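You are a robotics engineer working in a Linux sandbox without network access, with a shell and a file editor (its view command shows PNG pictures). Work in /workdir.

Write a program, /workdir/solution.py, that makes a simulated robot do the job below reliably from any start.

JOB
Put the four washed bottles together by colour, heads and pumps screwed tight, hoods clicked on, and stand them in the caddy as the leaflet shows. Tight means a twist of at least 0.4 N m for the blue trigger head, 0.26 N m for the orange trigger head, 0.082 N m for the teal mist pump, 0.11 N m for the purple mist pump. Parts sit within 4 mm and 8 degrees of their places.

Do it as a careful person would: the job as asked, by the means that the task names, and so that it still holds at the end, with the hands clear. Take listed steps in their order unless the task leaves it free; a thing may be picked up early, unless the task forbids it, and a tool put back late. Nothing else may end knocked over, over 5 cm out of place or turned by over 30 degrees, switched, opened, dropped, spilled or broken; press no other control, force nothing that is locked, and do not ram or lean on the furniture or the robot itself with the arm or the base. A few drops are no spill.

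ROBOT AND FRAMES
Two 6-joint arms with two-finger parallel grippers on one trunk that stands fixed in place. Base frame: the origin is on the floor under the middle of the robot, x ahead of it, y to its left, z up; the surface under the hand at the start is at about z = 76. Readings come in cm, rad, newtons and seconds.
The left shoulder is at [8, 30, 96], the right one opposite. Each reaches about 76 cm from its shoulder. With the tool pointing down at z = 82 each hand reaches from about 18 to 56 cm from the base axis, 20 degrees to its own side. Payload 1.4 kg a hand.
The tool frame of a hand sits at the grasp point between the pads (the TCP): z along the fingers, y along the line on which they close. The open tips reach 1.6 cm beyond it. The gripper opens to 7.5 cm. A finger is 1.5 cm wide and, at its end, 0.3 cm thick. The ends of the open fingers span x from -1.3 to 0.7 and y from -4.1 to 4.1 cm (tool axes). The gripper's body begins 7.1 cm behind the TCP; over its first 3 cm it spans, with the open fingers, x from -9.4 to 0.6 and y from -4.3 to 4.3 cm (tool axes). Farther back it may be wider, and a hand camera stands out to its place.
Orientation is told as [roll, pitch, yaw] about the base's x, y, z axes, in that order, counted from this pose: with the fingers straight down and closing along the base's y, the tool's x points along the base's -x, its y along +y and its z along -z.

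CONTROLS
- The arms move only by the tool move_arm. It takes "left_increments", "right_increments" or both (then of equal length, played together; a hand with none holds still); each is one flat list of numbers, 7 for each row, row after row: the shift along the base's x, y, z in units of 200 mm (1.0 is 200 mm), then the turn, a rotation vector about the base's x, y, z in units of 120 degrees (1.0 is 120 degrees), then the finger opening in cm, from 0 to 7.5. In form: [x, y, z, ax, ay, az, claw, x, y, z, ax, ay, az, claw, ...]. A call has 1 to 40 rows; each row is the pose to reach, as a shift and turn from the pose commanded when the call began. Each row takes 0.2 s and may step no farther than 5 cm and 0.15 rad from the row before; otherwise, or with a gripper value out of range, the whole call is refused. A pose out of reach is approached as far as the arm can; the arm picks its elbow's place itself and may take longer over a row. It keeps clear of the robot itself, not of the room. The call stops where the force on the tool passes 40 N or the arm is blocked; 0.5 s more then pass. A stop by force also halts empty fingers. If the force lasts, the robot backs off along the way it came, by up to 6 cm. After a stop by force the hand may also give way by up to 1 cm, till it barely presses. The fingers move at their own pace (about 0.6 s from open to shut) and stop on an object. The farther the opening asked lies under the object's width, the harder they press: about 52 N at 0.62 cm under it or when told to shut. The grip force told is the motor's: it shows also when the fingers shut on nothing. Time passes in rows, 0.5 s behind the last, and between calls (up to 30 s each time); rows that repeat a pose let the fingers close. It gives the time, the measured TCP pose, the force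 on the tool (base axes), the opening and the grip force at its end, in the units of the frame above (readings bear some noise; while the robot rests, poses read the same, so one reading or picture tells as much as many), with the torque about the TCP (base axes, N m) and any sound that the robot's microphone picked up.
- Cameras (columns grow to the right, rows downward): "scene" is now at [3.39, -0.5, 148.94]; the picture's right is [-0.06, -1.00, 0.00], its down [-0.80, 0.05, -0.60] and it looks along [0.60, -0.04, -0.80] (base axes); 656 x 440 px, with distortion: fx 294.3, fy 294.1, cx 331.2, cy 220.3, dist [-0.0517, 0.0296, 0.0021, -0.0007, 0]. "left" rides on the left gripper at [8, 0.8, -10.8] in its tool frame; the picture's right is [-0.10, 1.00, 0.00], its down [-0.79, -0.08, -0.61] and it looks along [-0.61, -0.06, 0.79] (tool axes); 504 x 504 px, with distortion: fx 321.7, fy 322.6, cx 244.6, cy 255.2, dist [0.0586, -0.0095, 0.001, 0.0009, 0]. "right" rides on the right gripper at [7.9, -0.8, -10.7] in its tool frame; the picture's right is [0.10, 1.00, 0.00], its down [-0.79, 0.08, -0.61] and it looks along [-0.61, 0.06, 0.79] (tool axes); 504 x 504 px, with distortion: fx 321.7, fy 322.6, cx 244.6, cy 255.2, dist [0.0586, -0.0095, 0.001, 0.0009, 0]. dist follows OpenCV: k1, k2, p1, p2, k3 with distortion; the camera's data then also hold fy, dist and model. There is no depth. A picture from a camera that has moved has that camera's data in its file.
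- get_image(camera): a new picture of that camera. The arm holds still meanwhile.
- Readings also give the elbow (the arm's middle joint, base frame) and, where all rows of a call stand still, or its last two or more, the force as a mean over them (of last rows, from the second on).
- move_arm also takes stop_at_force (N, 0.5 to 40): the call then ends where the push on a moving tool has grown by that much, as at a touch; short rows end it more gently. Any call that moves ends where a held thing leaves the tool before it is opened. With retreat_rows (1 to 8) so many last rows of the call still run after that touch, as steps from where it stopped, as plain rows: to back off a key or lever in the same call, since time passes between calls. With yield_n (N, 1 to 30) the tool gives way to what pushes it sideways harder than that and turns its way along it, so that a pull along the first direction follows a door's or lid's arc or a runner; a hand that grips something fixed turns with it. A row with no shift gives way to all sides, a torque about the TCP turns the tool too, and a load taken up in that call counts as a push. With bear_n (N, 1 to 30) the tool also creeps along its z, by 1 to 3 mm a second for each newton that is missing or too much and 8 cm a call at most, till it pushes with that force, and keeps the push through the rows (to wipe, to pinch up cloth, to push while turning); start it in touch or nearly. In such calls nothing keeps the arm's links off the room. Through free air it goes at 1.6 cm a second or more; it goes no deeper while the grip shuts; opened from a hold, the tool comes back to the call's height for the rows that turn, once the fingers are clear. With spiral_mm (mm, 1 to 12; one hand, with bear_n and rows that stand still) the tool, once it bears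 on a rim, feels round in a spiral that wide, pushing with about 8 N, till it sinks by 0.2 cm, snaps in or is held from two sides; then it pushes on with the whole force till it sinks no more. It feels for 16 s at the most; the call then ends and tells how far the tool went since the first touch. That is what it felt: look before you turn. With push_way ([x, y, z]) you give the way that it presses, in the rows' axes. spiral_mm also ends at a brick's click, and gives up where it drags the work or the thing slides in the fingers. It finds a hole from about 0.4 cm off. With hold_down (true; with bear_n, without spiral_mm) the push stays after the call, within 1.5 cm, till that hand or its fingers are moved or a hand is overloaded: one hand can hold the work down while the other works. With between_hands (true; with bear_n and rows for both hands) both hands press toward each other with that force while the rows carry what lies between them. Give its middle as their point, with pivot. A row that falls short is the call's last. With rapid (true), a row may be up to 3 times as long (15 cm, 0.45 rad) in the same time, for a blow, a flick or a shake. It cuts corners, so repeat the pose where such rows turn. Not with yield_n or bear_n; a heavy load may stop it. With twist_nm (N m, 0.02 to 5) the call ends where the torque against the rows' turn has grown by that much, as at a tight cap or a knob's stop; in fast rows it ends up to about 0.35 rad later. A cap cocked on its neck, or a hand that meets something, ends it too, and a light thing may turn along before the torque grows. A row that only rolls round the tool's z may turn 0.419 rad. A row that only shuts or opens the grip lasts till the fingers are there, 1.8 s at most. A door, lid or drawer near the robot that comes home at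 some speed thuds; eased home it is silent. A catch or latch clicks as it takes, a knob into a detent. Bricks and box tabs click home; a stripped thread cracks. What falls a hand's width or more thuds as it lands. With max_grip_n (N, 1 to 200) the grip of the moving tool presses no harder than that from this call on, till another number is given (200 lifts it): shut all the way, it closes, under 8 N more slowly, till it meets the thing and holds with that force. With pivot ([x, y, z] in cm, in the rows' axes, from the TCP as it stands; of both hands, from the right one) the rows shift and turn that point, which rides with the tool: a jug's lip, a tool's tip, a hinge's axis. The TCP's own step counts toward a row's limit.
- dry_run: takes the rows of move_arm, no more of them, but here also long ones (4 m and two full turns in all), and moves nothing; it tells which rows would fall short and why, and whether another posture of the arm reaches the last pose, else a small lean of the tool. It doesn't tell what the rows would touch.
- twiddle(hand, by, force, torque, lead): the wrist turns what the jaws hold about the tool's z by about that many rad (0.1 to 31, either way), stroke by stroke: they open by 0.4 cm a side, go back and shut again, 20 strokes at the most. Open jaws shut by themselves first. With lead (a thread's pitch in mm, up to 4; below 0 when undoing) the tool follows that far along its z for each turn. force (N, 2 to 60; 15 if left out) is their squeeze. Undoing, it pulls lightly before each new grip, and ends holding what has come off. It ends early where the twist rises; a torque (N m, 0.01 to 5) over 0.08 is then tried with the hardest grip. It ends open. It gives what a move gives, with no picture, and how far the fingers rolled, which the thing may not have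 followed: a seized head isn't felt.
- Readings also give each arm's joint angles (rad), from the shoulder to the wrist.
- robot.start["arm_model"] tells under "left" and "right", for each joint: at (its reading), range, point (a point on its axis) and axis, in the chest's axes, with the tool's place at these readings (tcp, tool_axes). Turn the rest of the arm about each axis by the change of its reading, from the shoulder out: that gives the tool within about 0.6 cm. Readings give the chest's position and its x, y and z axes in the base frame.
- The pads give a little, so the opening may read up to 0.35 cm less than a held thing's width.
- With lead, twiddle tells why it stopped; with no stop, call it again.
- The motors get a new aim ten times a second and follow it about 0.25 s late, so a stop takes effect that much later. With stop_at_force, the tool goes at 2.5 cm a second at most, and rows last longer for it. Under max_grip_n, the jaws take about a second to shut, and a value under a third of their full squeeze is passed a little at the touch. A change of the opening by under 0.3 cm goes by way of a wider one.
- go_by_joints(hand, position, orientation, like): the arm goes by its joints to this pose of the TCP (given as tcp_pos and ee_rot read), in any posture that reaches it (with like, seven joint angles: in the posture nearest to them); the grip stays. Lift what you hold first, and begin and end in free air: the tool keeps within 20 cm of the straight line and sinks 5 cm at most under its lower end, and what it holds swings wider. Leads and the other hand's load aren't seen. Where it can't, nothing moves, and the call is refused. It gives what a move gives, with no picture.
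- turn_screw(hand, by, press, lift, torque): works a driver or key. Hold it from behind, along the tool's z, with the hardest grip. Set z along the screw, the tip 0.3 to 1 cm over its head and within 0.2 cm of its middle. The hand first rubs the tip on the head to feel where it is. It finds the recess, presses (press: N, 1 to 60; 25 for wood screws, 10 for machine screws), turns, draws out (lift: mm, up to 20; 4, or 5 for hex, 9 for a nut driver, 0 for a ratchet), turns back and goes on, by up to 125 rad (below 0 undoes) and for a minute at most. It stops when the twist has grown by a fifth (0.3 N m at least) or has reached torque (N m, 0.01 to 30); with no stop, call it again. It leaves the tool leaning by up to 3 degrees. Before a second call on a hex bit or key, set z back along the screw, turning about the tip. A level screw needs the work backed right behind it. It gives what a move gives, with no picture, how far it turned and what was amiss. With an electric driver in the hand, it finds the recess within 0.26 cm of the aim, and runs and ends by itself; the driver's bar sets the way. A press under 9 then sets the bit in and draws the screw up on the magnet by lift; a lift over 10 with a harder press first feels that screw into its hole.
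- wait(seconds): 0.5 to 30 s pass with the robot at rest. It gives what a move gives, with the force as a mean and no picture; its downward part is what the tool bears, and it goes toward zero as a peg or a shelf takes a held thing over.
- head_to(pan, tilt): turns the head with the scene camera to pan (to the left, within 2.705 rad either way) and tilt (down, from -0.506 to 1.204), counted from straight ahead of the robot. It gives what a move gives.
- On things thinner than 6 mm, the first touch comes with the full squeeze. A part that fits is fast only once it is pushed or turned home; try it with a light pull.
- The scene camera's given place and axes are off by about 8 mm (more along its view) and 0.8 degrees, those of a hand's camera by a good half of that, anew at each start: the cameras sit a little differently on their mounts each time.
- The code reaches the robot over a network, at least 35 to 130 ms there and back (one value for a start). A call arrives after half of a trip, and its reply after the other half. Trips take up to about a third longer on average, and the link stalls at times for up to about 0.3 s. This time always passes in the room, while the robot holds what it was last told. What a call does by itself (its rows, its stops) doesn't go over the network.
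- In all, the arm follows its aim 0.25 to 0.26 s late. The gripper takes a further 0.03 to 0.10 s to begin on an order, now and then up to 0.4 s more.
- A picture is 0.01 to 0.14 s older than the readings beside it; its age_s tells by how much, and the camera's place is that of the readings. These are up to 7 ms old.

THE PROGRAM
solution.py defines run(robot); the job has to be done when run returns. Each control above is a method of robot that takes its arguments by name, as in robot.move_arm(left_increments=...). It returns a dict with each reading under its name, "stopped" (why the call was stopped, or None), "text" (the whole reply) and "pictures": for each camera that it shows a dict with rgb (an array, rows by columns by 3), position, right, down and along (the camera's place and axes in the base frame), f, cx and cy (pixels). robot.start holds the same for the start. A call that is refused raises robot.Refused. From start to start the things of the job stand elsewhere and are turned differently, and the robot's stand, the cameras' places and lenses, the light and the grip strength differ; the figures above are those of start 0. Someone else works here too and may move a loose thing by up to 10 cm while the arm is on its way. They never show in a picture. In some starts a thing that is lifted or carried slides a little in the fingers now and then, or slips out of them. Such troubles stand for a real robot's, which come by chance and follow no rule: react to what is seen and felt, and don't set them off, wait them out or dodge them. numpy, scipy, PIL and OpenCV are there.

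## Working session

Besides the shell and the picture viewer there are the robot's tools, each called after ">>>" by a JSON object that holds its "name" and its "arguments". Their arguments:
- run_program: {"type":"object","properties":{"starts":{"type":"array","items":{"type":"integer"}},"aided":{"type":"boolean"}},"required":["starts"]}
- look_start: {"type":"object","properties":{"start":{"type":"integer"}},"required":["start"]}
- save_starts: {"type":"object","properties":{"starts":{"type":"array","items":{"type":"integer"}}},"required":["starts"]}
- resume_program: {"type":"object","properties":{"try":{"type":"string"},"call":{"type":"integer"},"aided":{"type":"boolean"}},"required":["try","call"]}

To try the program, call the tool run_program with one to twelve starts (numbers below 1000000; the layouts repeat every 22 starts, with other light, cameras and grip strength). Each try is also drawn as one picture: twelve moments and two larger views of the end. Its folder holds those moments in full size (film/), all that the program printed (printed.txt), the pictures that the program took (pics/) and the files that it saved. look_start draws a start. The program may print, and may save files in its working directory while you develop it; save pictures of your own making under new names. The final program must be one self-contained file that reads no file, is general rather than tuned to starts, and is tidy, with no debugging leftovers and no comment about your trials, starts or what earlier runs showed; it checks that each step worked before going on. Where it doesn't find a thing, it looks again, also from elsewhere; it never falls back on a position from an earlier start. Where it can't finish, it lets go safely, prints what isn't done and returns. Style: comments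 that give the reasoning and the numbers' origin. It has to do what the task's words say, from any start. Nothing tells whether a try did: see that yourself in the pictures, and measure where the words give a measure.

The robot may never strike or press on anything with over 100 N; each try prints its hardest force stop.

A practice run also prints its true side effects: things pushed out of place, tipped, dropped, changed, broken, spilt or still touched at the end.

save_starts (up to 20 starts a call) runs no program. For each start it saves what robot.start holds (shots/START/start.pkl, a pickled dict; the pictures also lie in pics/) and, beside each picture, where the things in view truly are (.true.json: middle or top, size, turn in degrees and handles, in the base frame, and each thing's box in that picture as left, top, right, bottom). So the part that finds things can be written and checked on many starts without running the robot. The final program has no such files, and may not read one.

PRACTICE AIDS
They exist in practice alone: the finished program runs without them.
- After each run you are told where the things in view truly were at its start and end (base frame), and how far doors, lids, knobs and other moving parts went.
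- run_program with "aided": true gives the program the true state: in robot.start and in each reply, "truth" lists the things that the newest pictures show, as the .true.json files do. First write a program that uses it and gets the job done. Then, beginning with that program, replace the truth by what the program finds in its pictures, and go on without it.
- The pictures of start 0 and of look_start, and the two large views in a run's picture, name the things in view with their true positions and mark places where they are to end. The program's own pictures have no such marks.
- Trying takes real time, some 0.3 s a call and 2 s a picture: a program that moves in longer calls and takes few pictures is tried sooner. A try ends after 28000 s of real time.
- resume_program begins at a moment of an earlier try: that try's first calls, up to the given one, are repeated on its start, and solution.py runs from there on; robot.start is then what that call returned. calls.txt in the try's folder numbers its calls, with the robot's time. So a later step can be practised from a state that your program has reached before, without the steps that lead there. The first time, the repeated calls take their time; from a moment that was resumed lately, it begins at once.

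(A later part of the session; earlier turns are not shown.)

View /workdir/v/a.png

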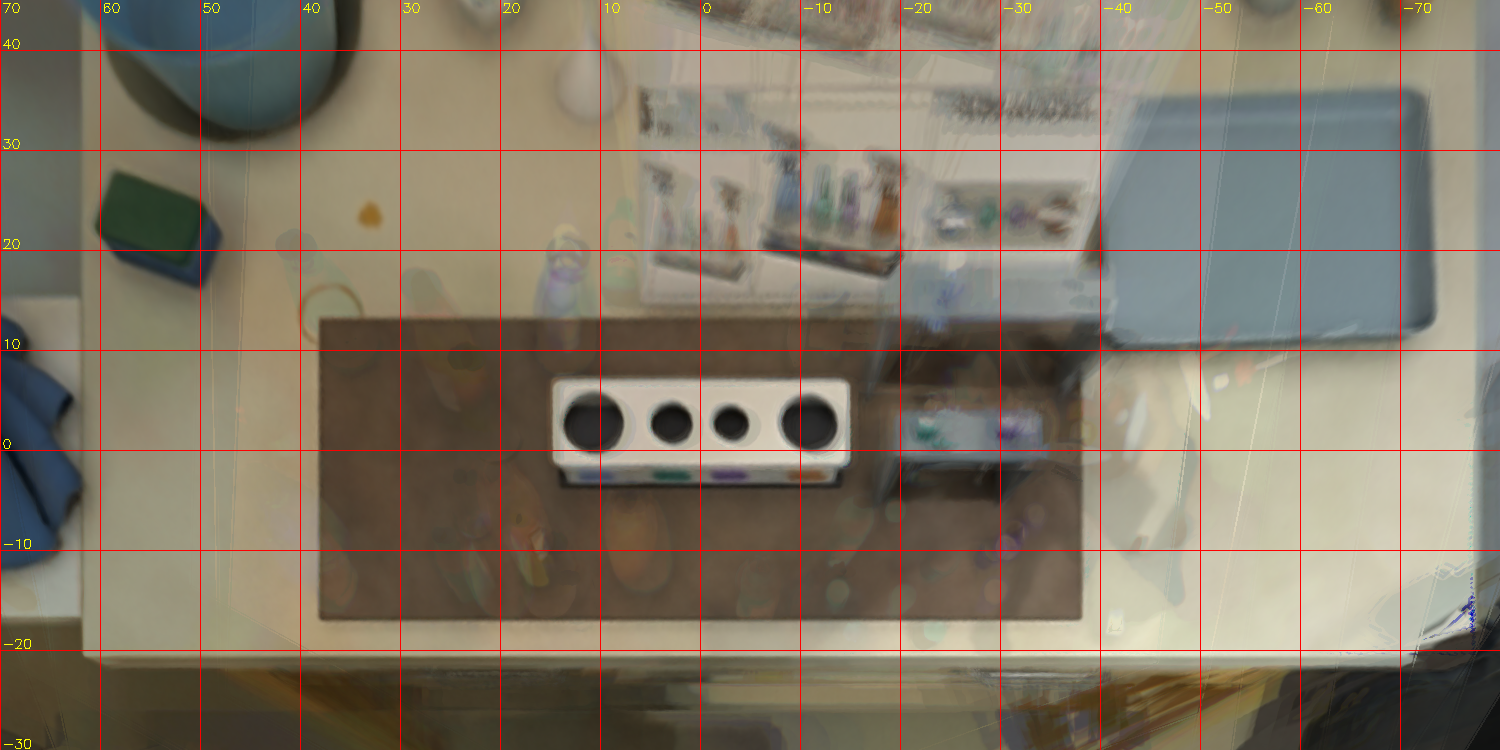

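```bash
cd /workdir; ls -la . src dev runs v | head -150
```

```text
.:
total 44
drwxr-xr-x  9 agent agent 4096 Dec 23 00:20 .
drwxr-xr-x 22 root  root  4096 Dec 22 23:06 ..
drwxr-xr-x  3 agent agent 4096 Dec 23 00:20 dev
drwxr-xr-x  2 agent agent 4096 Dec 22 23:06 pics
drwxr-xr-x 16 agent agent 4096 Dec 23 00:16 runs
drwxr-xr-x 24 agent agent 4096 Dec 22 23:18 shots
-rw-r--r--  1 agent agent 1661 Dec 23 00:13 solution.py
drwxr-xr-x  2 agent agent 4096 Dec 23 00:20 src
drwxr-xr-x  3 agent agent 4096 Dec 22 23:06 start0
drwxr-xr-x  2 agent agent 4096 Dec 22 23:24 v

dev:
total 40
drwxr-xr-x 3 agent agent 4096 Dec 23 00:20 .
drwxr-xr-x 9 agent agent 4096 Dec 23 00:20 ..
drwxr-xr-x 2 agent agent 4096 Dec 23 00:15 __pycache__
-rw-r--r-- 1 agent agent 4596 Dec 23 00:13 ex.py
-rw-r--r-- 1 agent agent 1976 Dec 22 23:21 kin.py
-rw-r--r-- 1 agent agent 1757 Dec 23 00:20 lib.py
-rw-r--r-- 1 agent agent  516 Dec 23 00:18 logs.py
-rw-r--r-- 1 agent agent  631 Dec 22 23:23 mont.py
-rw-r--r-- 1 agent agent 1135 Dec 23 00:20 t1.py

runs:
total 64
drwxr-xr-x 16 agent agent 4096 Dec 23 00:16 .
drwxr-xr-x  9 agent agent 4096 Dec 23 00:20 ..
drwxr-xr-x  3 agent agent 4096 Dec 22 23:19 003_start2
drwxr-xr-x  4 agent agent 4096 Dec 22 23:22 004_start0
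drwxr-xr-x  4 agent agent 4096 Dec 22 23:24 005_start0
drwxr-xr-x  4 agent agent 4096 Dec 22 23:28 006_start13
drwxr-xr-x  4 agent agent 4096 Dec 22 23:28 006_start14
drwxr-xr-x  4 agent agent 4096 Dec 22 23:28 006_start3
drwxr-xr-x  4 agent agent 4096 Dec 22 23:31 007_start3
drwxr-xr-x  4 agent agent 4096 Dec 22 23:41 008_start3
drwxr-xr-x  4 agent agent 4096 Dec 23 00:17 009_start12
drwxr-xr-x  4 agent agent 4096 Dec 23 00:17 009_start13
drwxr-xr-x  4 agent agent 4096 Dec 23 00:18 009_start15
drwxr-xr-x  4 agent agent 4096 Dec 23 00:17 009_start2
drwxr-xr-x  4 agent agent 4096 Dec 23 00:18 009_start20
drwxr-xr-x  4 agent agent 4096 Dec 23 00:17 009_start7

src:
total 36
drwxr-xr-x 2 agent agent 4096 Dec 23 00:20 .
drwxr-xr-x 9 agent agent 4096 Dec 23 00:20 ..
-rw-r--r-- 1 agent agent 9640 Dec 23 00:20 a_geom.py
-rw-r--r-- 1 agent agent 3009 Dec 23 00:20 b_arm.py
-rw-r--r-- 1 agent agent 9444 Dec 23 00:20 d_view.py

v:
total 17504
drwxr-xr-x 2 agent agent    4096 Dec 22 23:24 .
drwxr-xr-x 9 agent agent    4096 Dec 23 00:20 ..
-rw-r--r-- 1 agent agent 1152557 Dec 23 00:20 a.png
-rw-r--r-- 1 agent agent 3350977 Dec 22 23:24 b.png
-rw-r--r-- 1 agent agent 3632138 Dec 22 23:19 m0.png
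-rw-r--r-- 1 agent agent 3602479 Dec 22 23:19 m1.png
-rw-r--r-- 1 agent agent 3709114 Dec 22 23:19 m2.png
-rw-r--r-- 1 agent agent 2455763 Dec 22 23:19 m3.png
```

```bash
cd /workdir; cat src/a_geom.py src/b_arm.py
```

```text
import itertools
from functools import lru_cache

import cv2
import numpy as np
from scipy.spatial import ConvexHull
from scipy.spatial.transform import Rotation

cv2.setNumThreads(1)
RNG = np.random.default_rng(0)
DEG = np.pi / 180
UP = np.array([0.0, 0.0, 1.0])
norm = np.linalg.norm


class Failed(Exception):
    """A step did not work; the caller looks again and tries anew."""


# ---------------------------------------------------------------------------------------------
# Poses are 4 x 4 matrices in cm. Most helpers also take stacks of them.
# ---------------------------------------------------------------------------------------------

def unit(v):
    v = np.asarray(v, float)
    return v / np.maximum(norm(v, axis=-1, keepdims=True), 1e-9)


def rot(vector):
    vector = np.asarray(vector, float)
    return Rotation.from_rotvec(vector.reshape(-1, 3)).as_matrix().reshape(vector.shape + (3,))


def rotvec(R):
    return Rotation.from_matrix(R.reshape(-1, 3, 3)).as_rotvec().reshape(R.shape[:-1])


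def pose(p=(0, 0, 0), R=np.eye(3)):
    p, R = np.asarray(p, float), np.asarray(R, float)
    T = np.zeros(np.broadcast_shapes(p.shape[:-1], R.shape[:-2]) + (4, 4))
    T[..., :3, :3], T[..., :3, 3], T[..., 3, 3] = R, p, 1
    return T


def spin(axis, angle):
    """The pose that turns by angle about coordinate axis 0, 1 or 2."""
    angle = np.asarray(angle, float)
    T = np.zeros(angle.shape + (4, 4))
    i, j = (axis + 1) % 3, (axis + 2) % 3
    T[..., axis, axis] = T[..., 3, 3] = 1
    T[..., i, i] = T[..., j, j] = np.cos(angle)
    T[..., j, i], T[..., i, j] = np.sin(angle), -np.sin(angle)
    return T


def inv(T):
    R = np.swapaxes(T[..., :3, :3], -1, -2)
    return pose(-(R @ T[..., :3, 3:])[..., 0], R)


def carry(T, points):
    """Points of a body at pose T, in the frame that T is given in."""
    return points @ np.swapaxes(T[..., :3, :3], -1, -2) + T[..., None, :3, 3]


def at(T, point):
    return T[..., :3, :3] @ np.asarray(point, float) + T[..., :3, 3]


def shifted(T, by):
    return pose(by) @ T


def nudged(T, step, pivot):
    """T after a shift step[:3] and a turn step[3:] about pivot, both in the outer frame's axes."""
    R = rot(step[..., 3:])
    return pose(pivot + step[..., :3] - (R @ pivot[..., None])[..., 0], R) @ T


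def step_between(A, B, pivot):
    """The step with which nudged() takes A to B."""
    D = B @ inv(A)
    return np.concatenate([at(D, pivot) - pivot, rotvec(D[..., :3, :3])], -1)


def blend(A, B, parts):
    """Poses on the straight way from A to B."""
    pivot = A[:3, 3]
    return nudged(A, np.outer(parts, step_between(A, B, pivot)), pivot)


def swing(a, b):
    """The shortest rotation that takes direction a to b."""
    axis = np.cross(a, b)
    return rot(unit(axis) * np.arctan2(norm(axis, axis=-1), np.sum(a * b, -1))[..., None])


def angle(a, b):
    return np.arccos(np.clip(np.sum(unit(a) * unit(b), -1), -1, 1))


def wrap(a):
    return (a + np.pi) % (2 * np.pi) - np.pi


def spread(shift, turn):
    """Covariance of a step from its standard deviations in cm and degrees."""
    return np.diag(np.r_[np.ones(3) * shift, np.ones(3) * turn * DEG] ** 2)


# ---------------------------------------------------------------------------------------------
# Shapes are unions of convex solids. The same model serves for collision tests, for what hides
# what, and for the outlines that are matched with the pictures.
# ---------------------------------------------------------------------------------------------

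def box(xs, ys, zs):
    return np.array(list(itertools.product(xs, ys, zs)), float)


def ring(radius, z, centre=(0, 0), sides=20):
    a = np.arange(sides) * 2 * np.pi / sides
    return np.c_[centre[0] + radius * np.cos(a), centre[1] + radius * np.sin(a), np.full(sides, z)]


def lathe(profile, centre=(0, 0), sides=20):
    return np.vstack([ring(r, z, centre, sides) for r, z in profile])


def slab(outline, half_width):
    """An (x, z) outline drawn out to both sides along y."""
    return np.array([(x, y, z) for x, z in outline for y in (-half_width, half_width)], float)


def plate(xs, ys, zs, corner):
    """A box with rounded upright corners."""
    centres = itertools.product((xs[0] + corner, xs[1] - corner), (ys[0] + corner, ys[1] - corner))
    return np.vstack([ring(corner, z, c, 12) for c in centres for z in zs])


class Solid:
    def __init__(self, points, paint=''):
        hull = ConvexHull(points)
        self.paint, self.corners = paint, points[hull.vertices]
        self.low, self.high = points.min(0), points.max(0)
        self.planes = np.unique(hull.equations.round(4) + 0.0, axis=0)
        self.triangles, normals = points[hull.simplices], hull.equations[:, :3]
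        self.edges = []  # both ends, then the normals of both faces
        for face, others in enumerate(hull.neighbors):
            for k, other in enumerate(others):
                if face < other and normals[face] @ normals[other] < 0.9999:
                    ends = np.delete(self.triangles[face], k, 0)
                    self.edges.append([*ends, normals[face], normals[other]])

    def gap(self, points):
        """Distance to the solid, below zero inside. Off a corner it errs on the near side."""
        outside = norm(np.maximum(np.maximum(self.low - points, points - self.high), 0), axis=1)
        faces = (points @ self.planes[:, :3].T + self.planes[:, 3]).max(1)
        return np.where(faces > 0, np.maximum(faces, outside), faces)

    def entry(self, eye, rays, grow):
        """The multiple of each ray at which it enters the solid, or infinity."""
        found = np.full(len(rays), np.inf)
        middle = (self.low + self.high) / 2 - eye
        radius = norm(self.high - self.low) / 2 + abs(grow)
        near = np.flatnonzero(middle @ middle - (unit(rays) @ middle) ** 2 < radius ** 2)
        slope = rays[near] @ self.planes[:, :3].T
        slope[slope == 0] = 1e-9
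        t = (grow - self.planes[:, :3] @ eye - self.planes[:, 3]) / slope
        enter = np.where(slope < 0, t, -np.inf).max(1)
        leave = np.where(slope > 0, t, np.inf).min(1)
        found[near] = np.where((enter < leave) & (enter > 0), enter, np.inf)
        return found

    def skin(self, spacing):
        """Points about evenly spread over the surface, corners first."""
        dense = [self.corners]
        for a, b, c in self.triangles:
            n = int(2 * max(norm(b - a), norm(c - a), norm(c - b)) / spacing) + 2
            u, v = np.mgrid[0:1:n * 1j, 0:1:n * 1j].reshape(2, -1, 1)
            dense.append((a + u * (b - a) + v * (c - a))[(u + v)[:, 0] < 1.001])
        dense = np.vstack(dense)
        return dense[np.sort(np.unique(np.round(dense / spacing), axis=0, return_index=True)[1])]


class Shape:
    def __init__(self, solids, marks=()):
        """marks are closed lines on an upward face, such as a hole's rim."""
        self.solids = solids
        drawn = [s for s in solids if s.paint]
        edges = [e for s in drawn for e in s.edges]
        paints = [s.paint for s in drawn for _ in s.edges]
        for line in marks:
            edges += [[a, b, UP, UP] for a, b in zip(line, np.roll(line, 1, 0))]
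            paints += ['mark'] * len(line)
        self.edges, self.paints = np.array(edges).reshape(-1, 4, 3), np.array(paints)
        bend = np.sum(self.edges[:, 2] * self.edges[:, 3], 1)
        self.sharp = (bend < np.cos(55 * DEG)) | (self.paints == 'mark')
        self.corners = np.vstack([s.corners for s in solids])
        self.low, self.high = self.corners.min(0), self.corners.max(0)
        self.middle = (self.low + self.high) / 2

    def gap(self, T, points, reach=3.0):
        """Distance of each point from the shape at pose T, capped at reach."""
        found = np.full(len(points), reach)
        outer = carry(T, self.corners)
        near = np.flatnonzero(within(points, outer.min(0) - reach, outer.max(0) + reach))
        local = carry(inv(T), points[near])
        for solid in self.solids if len(near) else ():
            inside = within(local, solid.low - reach, solid.high + reach)
            found[near[inside]] = np.minimum(found[near[inside]], solid.gap(local[inside]))
        return found

    def entry(self, T, eye, rays, grow=0.0):
        eye, rays = at(inv(T), eye), rays @ T[:3, :3]
        return np.min([s.entry(eye, rays, grow) for s in self.solids], 0)

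    def outline(self, eye, step):
        """Points on the silhouette and the creases that face eye, step rad apart as it sees them,
        with their edge's direction, the way out of the solid and the paint inside the edge."""
        a, b, n1, n2 = self.edges.transpose(1, 0, 2)
        faces1, faces2 = np.sum(n1 * (eye - a), 1) > 0, np.sum(n2 * (eye - a), 1) > 0
        rim = faces1 != faces2
        span = np.where(rim | (self.sharp & faces1), angle(a - eye, b - eye), 0)
        ends = np.cumsum(span)
        stops = np.arange(step / 2, ends[-1], step)
        i = np.searchsorted(ends, stops)
        part = 1 - (ends[i] - stops) / span[i]
        far_a, far_b = norm(a[i] - eye, axis=1), norm(b[i] - eye, axis=1)
        part = (part * far_a / (part * far_a + (1 - part) * far_b))[:, None]
        return (a[i] + part * (b[i] - a[i]), unit(b[i] - a[i]), n1[i] + n2[i],
                np.where(rim[i], self.paints[i], 'crease'))

    @lru_cache(None)
    def skin(self, spacing):
        return np.vstack([s.skin(spacing) for s in self.solids])


def within(points, low, high):
    inside = (points[:, 2] > low[2]) & (points[:, 2] < high[2])
    for k in (0, 1):
        inside &= (points[:, k] > low[k]) & (points[:, k] < high[k])
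    return inside


# ---------------------------------------------------------------------------------------------
# Arm kinematics. Lengths and joint ranges are those of robot.start["arm_model"]; the joint that
# cannot move is left out. A yaw joint carries three parallel pitch joints, then a side bend and
# a roll whose axes meet in the wrist point, so the inverse has a closed form.
# ---------------------------------------------------------------------------------------------

SIDE = {'left': 1, 'right': -1}
OTHER = {'left': 'right', 'right': 'left'}
JOINT_LOW = np.array([-2.583, -1.536, 0.035, -1.536, 0.035, -2.059])
JOINT_HIGH = np.array([3.019, 2.059, 3.054, 1.536, 3.107, 2.059])
UPPER_ARM, FOREARM, FOREARM_KINK, WRIST_LINK = 26.4, 25.22, 0.2402, 7.39
WRIST = np.array([-4.37, 0, -16.66])  # the wrist point in the tool frame
TOOL_DOWN = np.diag([-1.0, 1, -1, 1])


def chain(hand, q):
    """Shoulder, elbow, last pitch joint and wrist point, and the tool's pose."""
    q, s = np.moveaxis(np.asarray(q, float), -1, 0), SIDE[hand]
    azimuth, pitch = -s * q[0], q[1] + q[2] + q[3]

    def link(length, a):
        return length * np.stack([np.sin(a) * np.cos(azimuth), np.sin(a) * np.sin(azimuth), np.cos(a)], -1)
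    links = [link(2, np.pi / 2 + 0 * pitch) + [6, 30 * s, 96], link(UPPER_ARM, q[1]),
             link(FOREARM, q[1] + q[2] - FOREARM_KINK), link(WRIST_LINK, pitch)]
    joints = np.cumsum(np.stack(links, -2), -2)
    T = spin(2, azimuth) @ spin(1, pitch - np.pi) @ spin(0, s * (q[4] - np.pi / 2)) @ spin(2, s * q[5]) @ TOOL_DOWN
    T[..., :3, 3] = joints[..., 3, :] - T[..., :3, :3] @ WRIST
    return joints, T


def forward(hand, q):
    return chain(hand, q)[1]


def inverse(hand, T):
    """Joint angles for a tool pose. Out of reach, the elbow comes out beyond its range."""
    s = SIDE[hand]
    x, y, h = np.moveaxis(at(T, WRIST) - [6, 30 * s, 96], -1, 0)
    azimuth = np.arctan2(y, x)
    local = spin(2, -azimuth) @ T
    pitch = np.arctan2(local[..., 0, 2], local[..., 2, 2]) % (2 * np.pi)
    bend = np.arcsin(np.clip(local[..., 1, 2], -1, 1))
    rest = spin(0, -bend) @ spin(1, np.pi - pitch) @ local @ TOOL_DOWN
    r, h = np.hypot(x, y) - 2 - WRIST_LINK * np.sin(pitch), h - WRIST_LINK * np.cos(pitch)
    fold = (r * r + h * h - UPPER_ARM ** 2 - FOREARM ** 2) / (2 * UPPER_ARM * FOREARM)
    elbow = np.arccos(np.clip(fold, -1, 1))
    shoulder = np.arctan2(r, h) - np.arctan2(FOREARM * np.sin(elbow), UPPER_ARM + FOREARM * np.cos(elbow))
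    elbow = np.where(fold < 1, elbow + FOREARM_KINK, -fold)
    return np.stack([-s * azimuth, shoulder, elbow, pitch - shoulder - elbow, np.pi / 2 + s * bend,
                     s * np.arctan2(rest[..., 1, 0], rest[..., 0, 0])], -1)


def leeway(q):
    """How far, in rad, a posture is from a joint's end, a straight elbow or the wrist's dead point."""
    ends = np.minimum(q - JOINT_LOW, JOINT_HIGH - q).min(-1)
    return np.minimum(ends, np.minimum((q[..., 2] - FOREARM_KINK - 0.1) * 0.6, 1.4 - abs(q[..., 4] - np.pi / 2)))
```

```bash
cd /workdir; cat src/d_view.py dev/lib.py dev/t1.py dev/logs.py dev/mont.py
```

```text
# ---------------------------------------------------------------------------------------------
# Pictures, and fitting a shape's outline to them
# ---------------------------------------------------------------------------------------------

def camera_pose(picture):
    u, _, v = np.linalg.svd(np.c_[picture['right'], picture['down'], picture['along']])
    return pose(picture['position'], u @ v)


def sample(image, uv):
    """Bilinear values of an image at a 2-D array of pixel places."""
    return cv2.remap(image, uv.astype(np.float32), None, cv2.INTER_LINEAR, borderMode=cv2.BORDER_REPLICATE)


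def lookup(image, uv):
    """Nearest values of an image at any array of pixel places; the border counts for all beyond."""
    u = np.clip(uv[..., 0] + 0.5, 0, image.shape[1] - 1).astype(np.int32)
    v = np.clip(uv[..., 1] + 0.5, 0, image.shape[0] - 1).astype(np.int32)
    return image[v, u]


class View:
    """An undistorted picture with its camera's pose."""

    def __init__(self, picture, camera):
        self.pose, self.f = camera, picture['f']
        self.centre = np.array([picture['cx'], picture['cy']])
        lens = np.array([[self.f, 0, picture['cx']], [0, picture['fy'], picture['cy']], [0, 0, 1]])
        ideal = lens.copy()
        ideal[1, 1] = self.f
        self.size = np.array(picture['rgb'].shape[1::-1])
        maps = cv2.initUndistortRectifyMap(lens, np.array(picture['dist'], float), None, ideal,
                                           tuple(self.size), cv2.CV_32FC1)
        self.rgb = cv2.remap(np.float32(picture['rgb']), *maps, cv2.INTER_LINEAR, borderMode=cv2.BORDER_REPLICATE)
        # Logarithms make an edge equally strong in light and in shade. Colour counts more than
        # brightness, since shadows change only the latter.
        r, g, b = cv2.split(np.log(cv2.GaussianBlur(self.rgb, (0, 0), 0.7) + 30))
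        self.tones = cv2.merge([(r + g + b) / 3, 1.3 * (r - g), 1.3 * (b - (r + g) / 2)])
        self.robot, self.cache = [], {}  # robot: (shape, pose in the camera's frame) of what it saw of itself

    def project(self, points):
        local = carry(inv(self.pose), points)
        depth = np.maximum(local[..., 2], 1e-3)
        return local[..., :2] / depth[..., None] * self.f + self.centre, depth

    def rays(self, uv):
        return np.c_[(uv - self.centre) / self.f, np.ones(len(uv))] @ self.pose[:3, :3].T

    def shows(self, points, blockers, border=4):
        """Which points lie in the picture with nothing in front of them."""
        uv, depth = self.project(points)
        seen = (depth > 2) & (uv > border).all(1) & (uv < self.size - border).all(1)
        eye = self.pose[:3, 3]
        for shape, T, grow in blockers + [(s, self.pose @ T, grow) for s, T, grow in self.robot]:
            i = np.flatnonzero(seen)
            seen[i] = shape.entry(T, eye, points[i] - eye, grow) > 1
        return seen

    def edge_field(self, blur):
        """Thinned edges as complex numbers of twice their normal's angle, blurred. Matched with an
        outline's direction it is about 1 on an edge and averages out in print and other clutter."""
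        if 'edges' not in self.cache:
            gx, gy = (cv2.Sobel(self.tones, cv2.CV_32F, *d, scale=1 / 8) for d in ((1, 0), (0, 1)))
            field = np.dstack([(gx * gx - gy * gy).sum(2), 2 * (gx * gy).sum(2)])
            power = cv2.magnitude(field[..., 0], field[..., 1]) + 1e-9
            strength = np.sqrt(power)
            ridge = np.clip((strength - 0.75 * cv2.blur(strength, (7, 7))) / (strength + 0.02), 0, 1)
            self.cache['edges'] = field * (ridge / power)[..., None]
        if blur not in self.cache:
            field = cv2.GaussianBlur(self.cache['edges'], (0, 0), blur) * (1.6 * blur)
            field /= np.maximum(1, cv2.magnitude(field[..., 0], field[..., 1]))[..., None]
            field[[0, -1]] = field[:, [0, -1]] = 0
            self.cache[blur] = field[..., 0] + 1j * field[..., 1]
        return self.cache[blur]


class Trace:
    """The visible outline of some shapes in one view, and how it moves when they take a step."""

    def __init__(self, view, parts, pivot, blockers, pixels):
        self.view, eye, found = view, view.pose[:3, 3], []
        for shape, T in parts:
            points, along, out, paints = shape.outline(at(inv(T), eye), pixels / view.f)
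            found.append((carry(T, points), along @ T[:3, :3].T, out @ T[:3, :3].T, paints))
        points, along, out, paints = map(np.concatenate, zip(*found))
        seen = view.shows(points, [(s, T, -0.03) for s, T in parts] + blockers)
        self.share = seen.mean() if len(seen) else 0
        self.points, along, out, self.paints = points[seen], along[seen], out[seen], paints[seen]
        self.uv, depth = view.project(self.points)
        R = view.pose[:3, :3].T
        lens = (view.f * R[:2] - (self.uv - view.centre)[:, :, None] * R[2]) / depth[:, None, None]
        self.motion = np.concatenate([lens, np.cross((self.points - pivot)[:, None], lens)], 2)
        normal = unit((lens @ along[..., None])[:, ::-1, 0] * [1, -1])
        self.normal = normal * np.where(np.sum(normal * (lens @ out[..., None])[..., 0], 1) < 0, -1, 1)[:, None]
        self.slope = (self.normal[:, None] @ self.motion)[:, 0]

    def match(self, steps, blur):
        """Summed edge support for each of many trial steps."""
        uv = self.uv + (steps @ self.motion.reshape(-1, 6).T).reshape(len(steps), -1, 2)
        way = (self.normal[:, 0] - 1j * self.normal[:, 1]).astype(np.complex64) ** 2
        return (lookup(self.view.edge_field(blur), uv) @ way).real + self.view.paint_match(self, uv, blur)

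    def profiles(self, reach):
        """Edge likelihood along each point's normal, in half pixels."""
        offsets = np.arange(-reach - 0.5, reach + 0.6, 0.5)
        uv = self.uv[:, None] + offsets[:, None] * self.normal[:, None]
        aside = 1.2 * self.normal[:, None, ::-1] * [1, -1]
        tones = sum(sample(self.view.tones, uv + k * aside) for k in (-1, 0, 1)) / 3
        change = norm(tones[:, 2:] - tones[:, :-2], axis=2)
        crest = (change / cv2.dilate(change, np.ones((1, 9))).clip(1e-6)) ** 4
        return offsets[1:-1], crest * change ** 2 / (change ** 2 + 0.03 ** 2)


class Fit:
    """Moves parts (shapes with poses) as one body till their outline lies on the views' edges.

    cover is the covariance of the first guess, as a step about pivot. A wide one starts with a
    random search on blurred edges; the last stages settle to a fraction of a pixel. The results
    are move (the rigid correction), weight (its inverse covariance from the pictures alone),
    count (outline points in view) and support (the share of them that found an edge).
    """

    def __init__(self, views, parts, pivot, cover, blockers=(), pixels=5):
        self.views, self.parts, self.pivot, self.pixels = views, parts, pivot, pixels
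        self.blockers, self.prior = list(blockers), np.linalg.inv(cover)
        self.move, self.weight, self.count, self.support = np.eye(4), np.zeros((6, 6)), 0, 0.0
        if self.trace():
            self.search(cover)
        for widths in ((3, 2, 1.5), (1.5, 1, 0.8, 0.8)):
            if self.trace():
                self.settle(widths)

    def trace(self):
        self.step = step_between(np.eye(4), self.move, self.pivot)
        self.here = at(self.move, self.pivot)
        parts = [(shape, self.move @ T) for shape, T in self.parts]
        self.traces = [Trace(v, parts, self.here, self.blockers, self.pixels) for v in self.views]
        self.traces = [t for t in self.traces if len(t.uv) > 5]
        self.count = sum(len(t.uv) for t in self.traces)
        return self.count > 10

    def search(self, cover):
        slope = np.vstack([t.slope for t in self.traces])
        mean = np.zeros(6)
        for _ in range(8):
            pixels = np.sqrt(np.mean(np.sum(slope @ cover * slope, 1)))
            if pixels < 1.3:
                break
            blur = 8 if pixels > 16 else 4 if pixels > 6 else 2
            steps = mean + RNG.normal(size=(400, 6)) @ np.linalg.cholesky(cover).T
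            steps[0] = mean
            # Neighbouring points err together, so the whole outline counts as 150 witnesses at most.
            score = sum(t.match(steps, blur) for t in self.traces) * min(1, 150 / self.count)
            best = steps[np.argsort(0.5 * np.sum(steps @ self.prior * steps, 1) - score)[:20]]
            mean, cover = (best[0] + best[:8].mean(0)) / 2, 0.6 * np.cov(best.T) + 0.15 * cover
        self.move = nudged(self.move, mean, self.here)

    def settle(self, widths):
        offsets, likely = zip(*(t.profiles(2.5 * widths[0] + 1) for t in self.traces))
        offsets, likely = offsets[0], np.vstack(likely)
        slope, step = np.vstack([t.slope for t in self.traces]), np.zeros(6)
        for width in np.repeat(widths, 2):
            pull = likely * np.exp(-0.5 * ((offsets - (slope @ step)[:, None]) / width) ** 2)
            total = pull.sum(1) + 1e-9
            trust = (total / (total + 0.6)) ** 2 * min(1, 150 / self.count) / width ** 2
            self.weight = slope.T * trust @ slope
            step = np.linalg.solve(self.weight + self.prior,
                                   slope.T @ (trust * (pull @ offsets) / total) - self.prior @ self.step)
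        self.found = total > 0.7
        self.support = self.found.mean()
        self.move = nudged(self.move, step, self.here)
# loads src/*.py into one namespace (as the final file will be)
import os
os.environ.setdefault('OPENBLAS_NUM_THREADS','1')
import glob,pickle,time,sys
for _f in sorted(glob.glob('/workdir/src/*.py')): exec(compile(open(_f).read(),_f,'exec'),globals())
from logs import load,grid,label
np.set_printoptions(precision=2,suppress=True,linewidth=170)
if not hasattr(View,'paint_match'): View.paint_match=lambda *a:0
def overlay(v,parts,sc=1,crop=None,blockers=(),col=(0,255,0),px=3,im=None,gain=True):
    if im is None:
        g=min(2.2,200/np.percentile(v.rgb,97)) if gain else 1
        im=cv2.resize(np.clip(v.rgb[...,::-1]*max(g,1),0,255).astype(np.uint8),None,fx=sc,fy=sc,interpolation=cv2.INTER_CUBIC)
    if parts:
        t=Trace(v,parts,np.zeros(3),list(blockers),px)
        for u in t.uv: cv2.circle(im,tuple(np.round(((u+.5)*sc-.5)*4).astype(int)),2 if sc<2 else 4,col,-1,cv2.LINE_AA,2)
    if crop is not None:
        x,y,w,h=[int(c*sc) for c in crop]; im=cv2.copyMakeBorder(im,2000,2000,2000,2000,0)[2000+y:2000+y+h,2000+x:2000+x+w].copy()
    return im
KITXY={}
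for s in range(22):
    import json
    for c in ('scene','left','right'):
        for o in json.load(open(f'/workdir/shots/{s}/pics/000_{c}.true.json'))['things']:
            KITXY.setdefault(s,{})[o['name']]=o
TRUE=KITXY
def kit_true(s):
    c=TRUE[s%22]['purple mist pump']['centre']; return pose([round((c[0]+4-44.5)/5)*5+44.5,round((c[1]+27)/5)*5,0])
def ortho(v,K,origin,du,dv,w,h,res=10):
    u,t=np.meshgrid(np.arange(int(w*res))/res,np.arange(int(h*res))/res)
    P=np.array(origin)+u[...,None]*np.array(du)+t[...,None]*np.array(dv)
    uv,_=v.project(carry(K,P.reshape(-1,3)))
    return cv2.remap(v.rgb,uv.reshape(u.shape+(2,)).astype(np.float32),None,cv2.INTER_CUBIC)
from lib import *
# scene cameras registered on caddy top + mat; orthophotos averaged over starts
sh=Shape([Solid(plate((-4.1,4.1),(-14,14),(79.9,80.2),.8),'k'),Solid(box((-17,13),(-38,38),(76,76.6)),'k')])
acc={z:[] for z in (76.3,80.2,84.1,86.6)}
for s in [2,7,13,15,12,20]:
    for l in load(f'009_start{s}'):
        if l['cam']!='scene': continue
        v=View(l['pic'],camera_pose(l['pic'])); K=kit_true(s); t=time.time()
        f=Fit([v],[(sh,K)],v.pose[:3,3],spread(.8,.8))
        print(s,l['tag'],step_between(np.eye(4),f.move,v.pose[:3,3])*[1,1,1,57,57,57],f.count,round(f.support,2),round(time.time()-t,2))
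        v.pose=inv(f.move)@v.pose
        for z in acc: acc[z].append(ortho(v,K,[45,70,z],[0,-1,0],[-1,0,0],150,75,10).astype(np.uint8))
im=np.median(acc[76.3],0).astype(np.uint8)[...,::-1].copy()
for y in range(70,-81,-10): cv2.line(im,((70-y)*10,0),((70-y)*10,750),(0,0,255),1); cv2.putText(im,str(y),((70-y)*10+2,12),0,.45,(0,255,255),1)
for x in range(40,-31,-10): cv2.line(im,(0,(45-x)*10),(1500,(45-x)*10),(0,0,255),1); cv2.putText(im,str(x),(2,(45-x)*10-2),0,.45,(0,255,255),1)
cv2.imwrite('../v/a.png',im)
import pickle,cv2,numpy as np
def load(d): return pickle.load(open(f'/workdir/runs/{d}/log.pkl','rb'))
def grid(ims,cols,out):
    h=max(i.shape[0] for i in ims);w=max(i.shape[1] for i in ims)
    ims=[cv2.copyMakeBorder(i,0,h-i.shape[0],0,w-i.shape[1],0) for i in ims]
    while len(ims)%cols: ims.append(ims[0]*0)
    cv2.imwrite(out,np.vstack([np.hstack(ims[i:i+cols]) for i in range(0,len(ims),cols)]))
def label(im,t):
    im=np.ascontiguousarray(im); cv2.putText(im,str(t),(4,16),0,.55,(0,0,255),2); return im
import sys,cv2,numpy as np,glob,os
# usage: mont.py out cols scale files...
out,cols,sc=sys.argv[1],int(sys.argv[2]),float(sys.argv[3])
ims=[]
for f in sys.argv[4:]:
    im=cv2.imread(f); im=cv2.resize(im,None,fx=sc,fy=sc,interpolation=cv2.INTER_CUBIC if sc>1 else cv2.INTER_AREA)
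    cv2.putText(im,os.path.basename(f)[:-4],(4,16),0,.55,(0,0,255),2); ims.append(im)
h=max(i.shape[0] for i in ims);w=max(i.shape[1] for i in ims)
ims=[cv2.copyMakeBorder(i,0,h-i.shape[0],0,w-i.shape[1],0) for i in ims]
while len(ims)%cols: ims.append(ims[0]*0)
cv2.imwrite(out,np.vstack([np.hstack(ims[i:i+cols]) for i in range(0,len(ims),cols)]))
```

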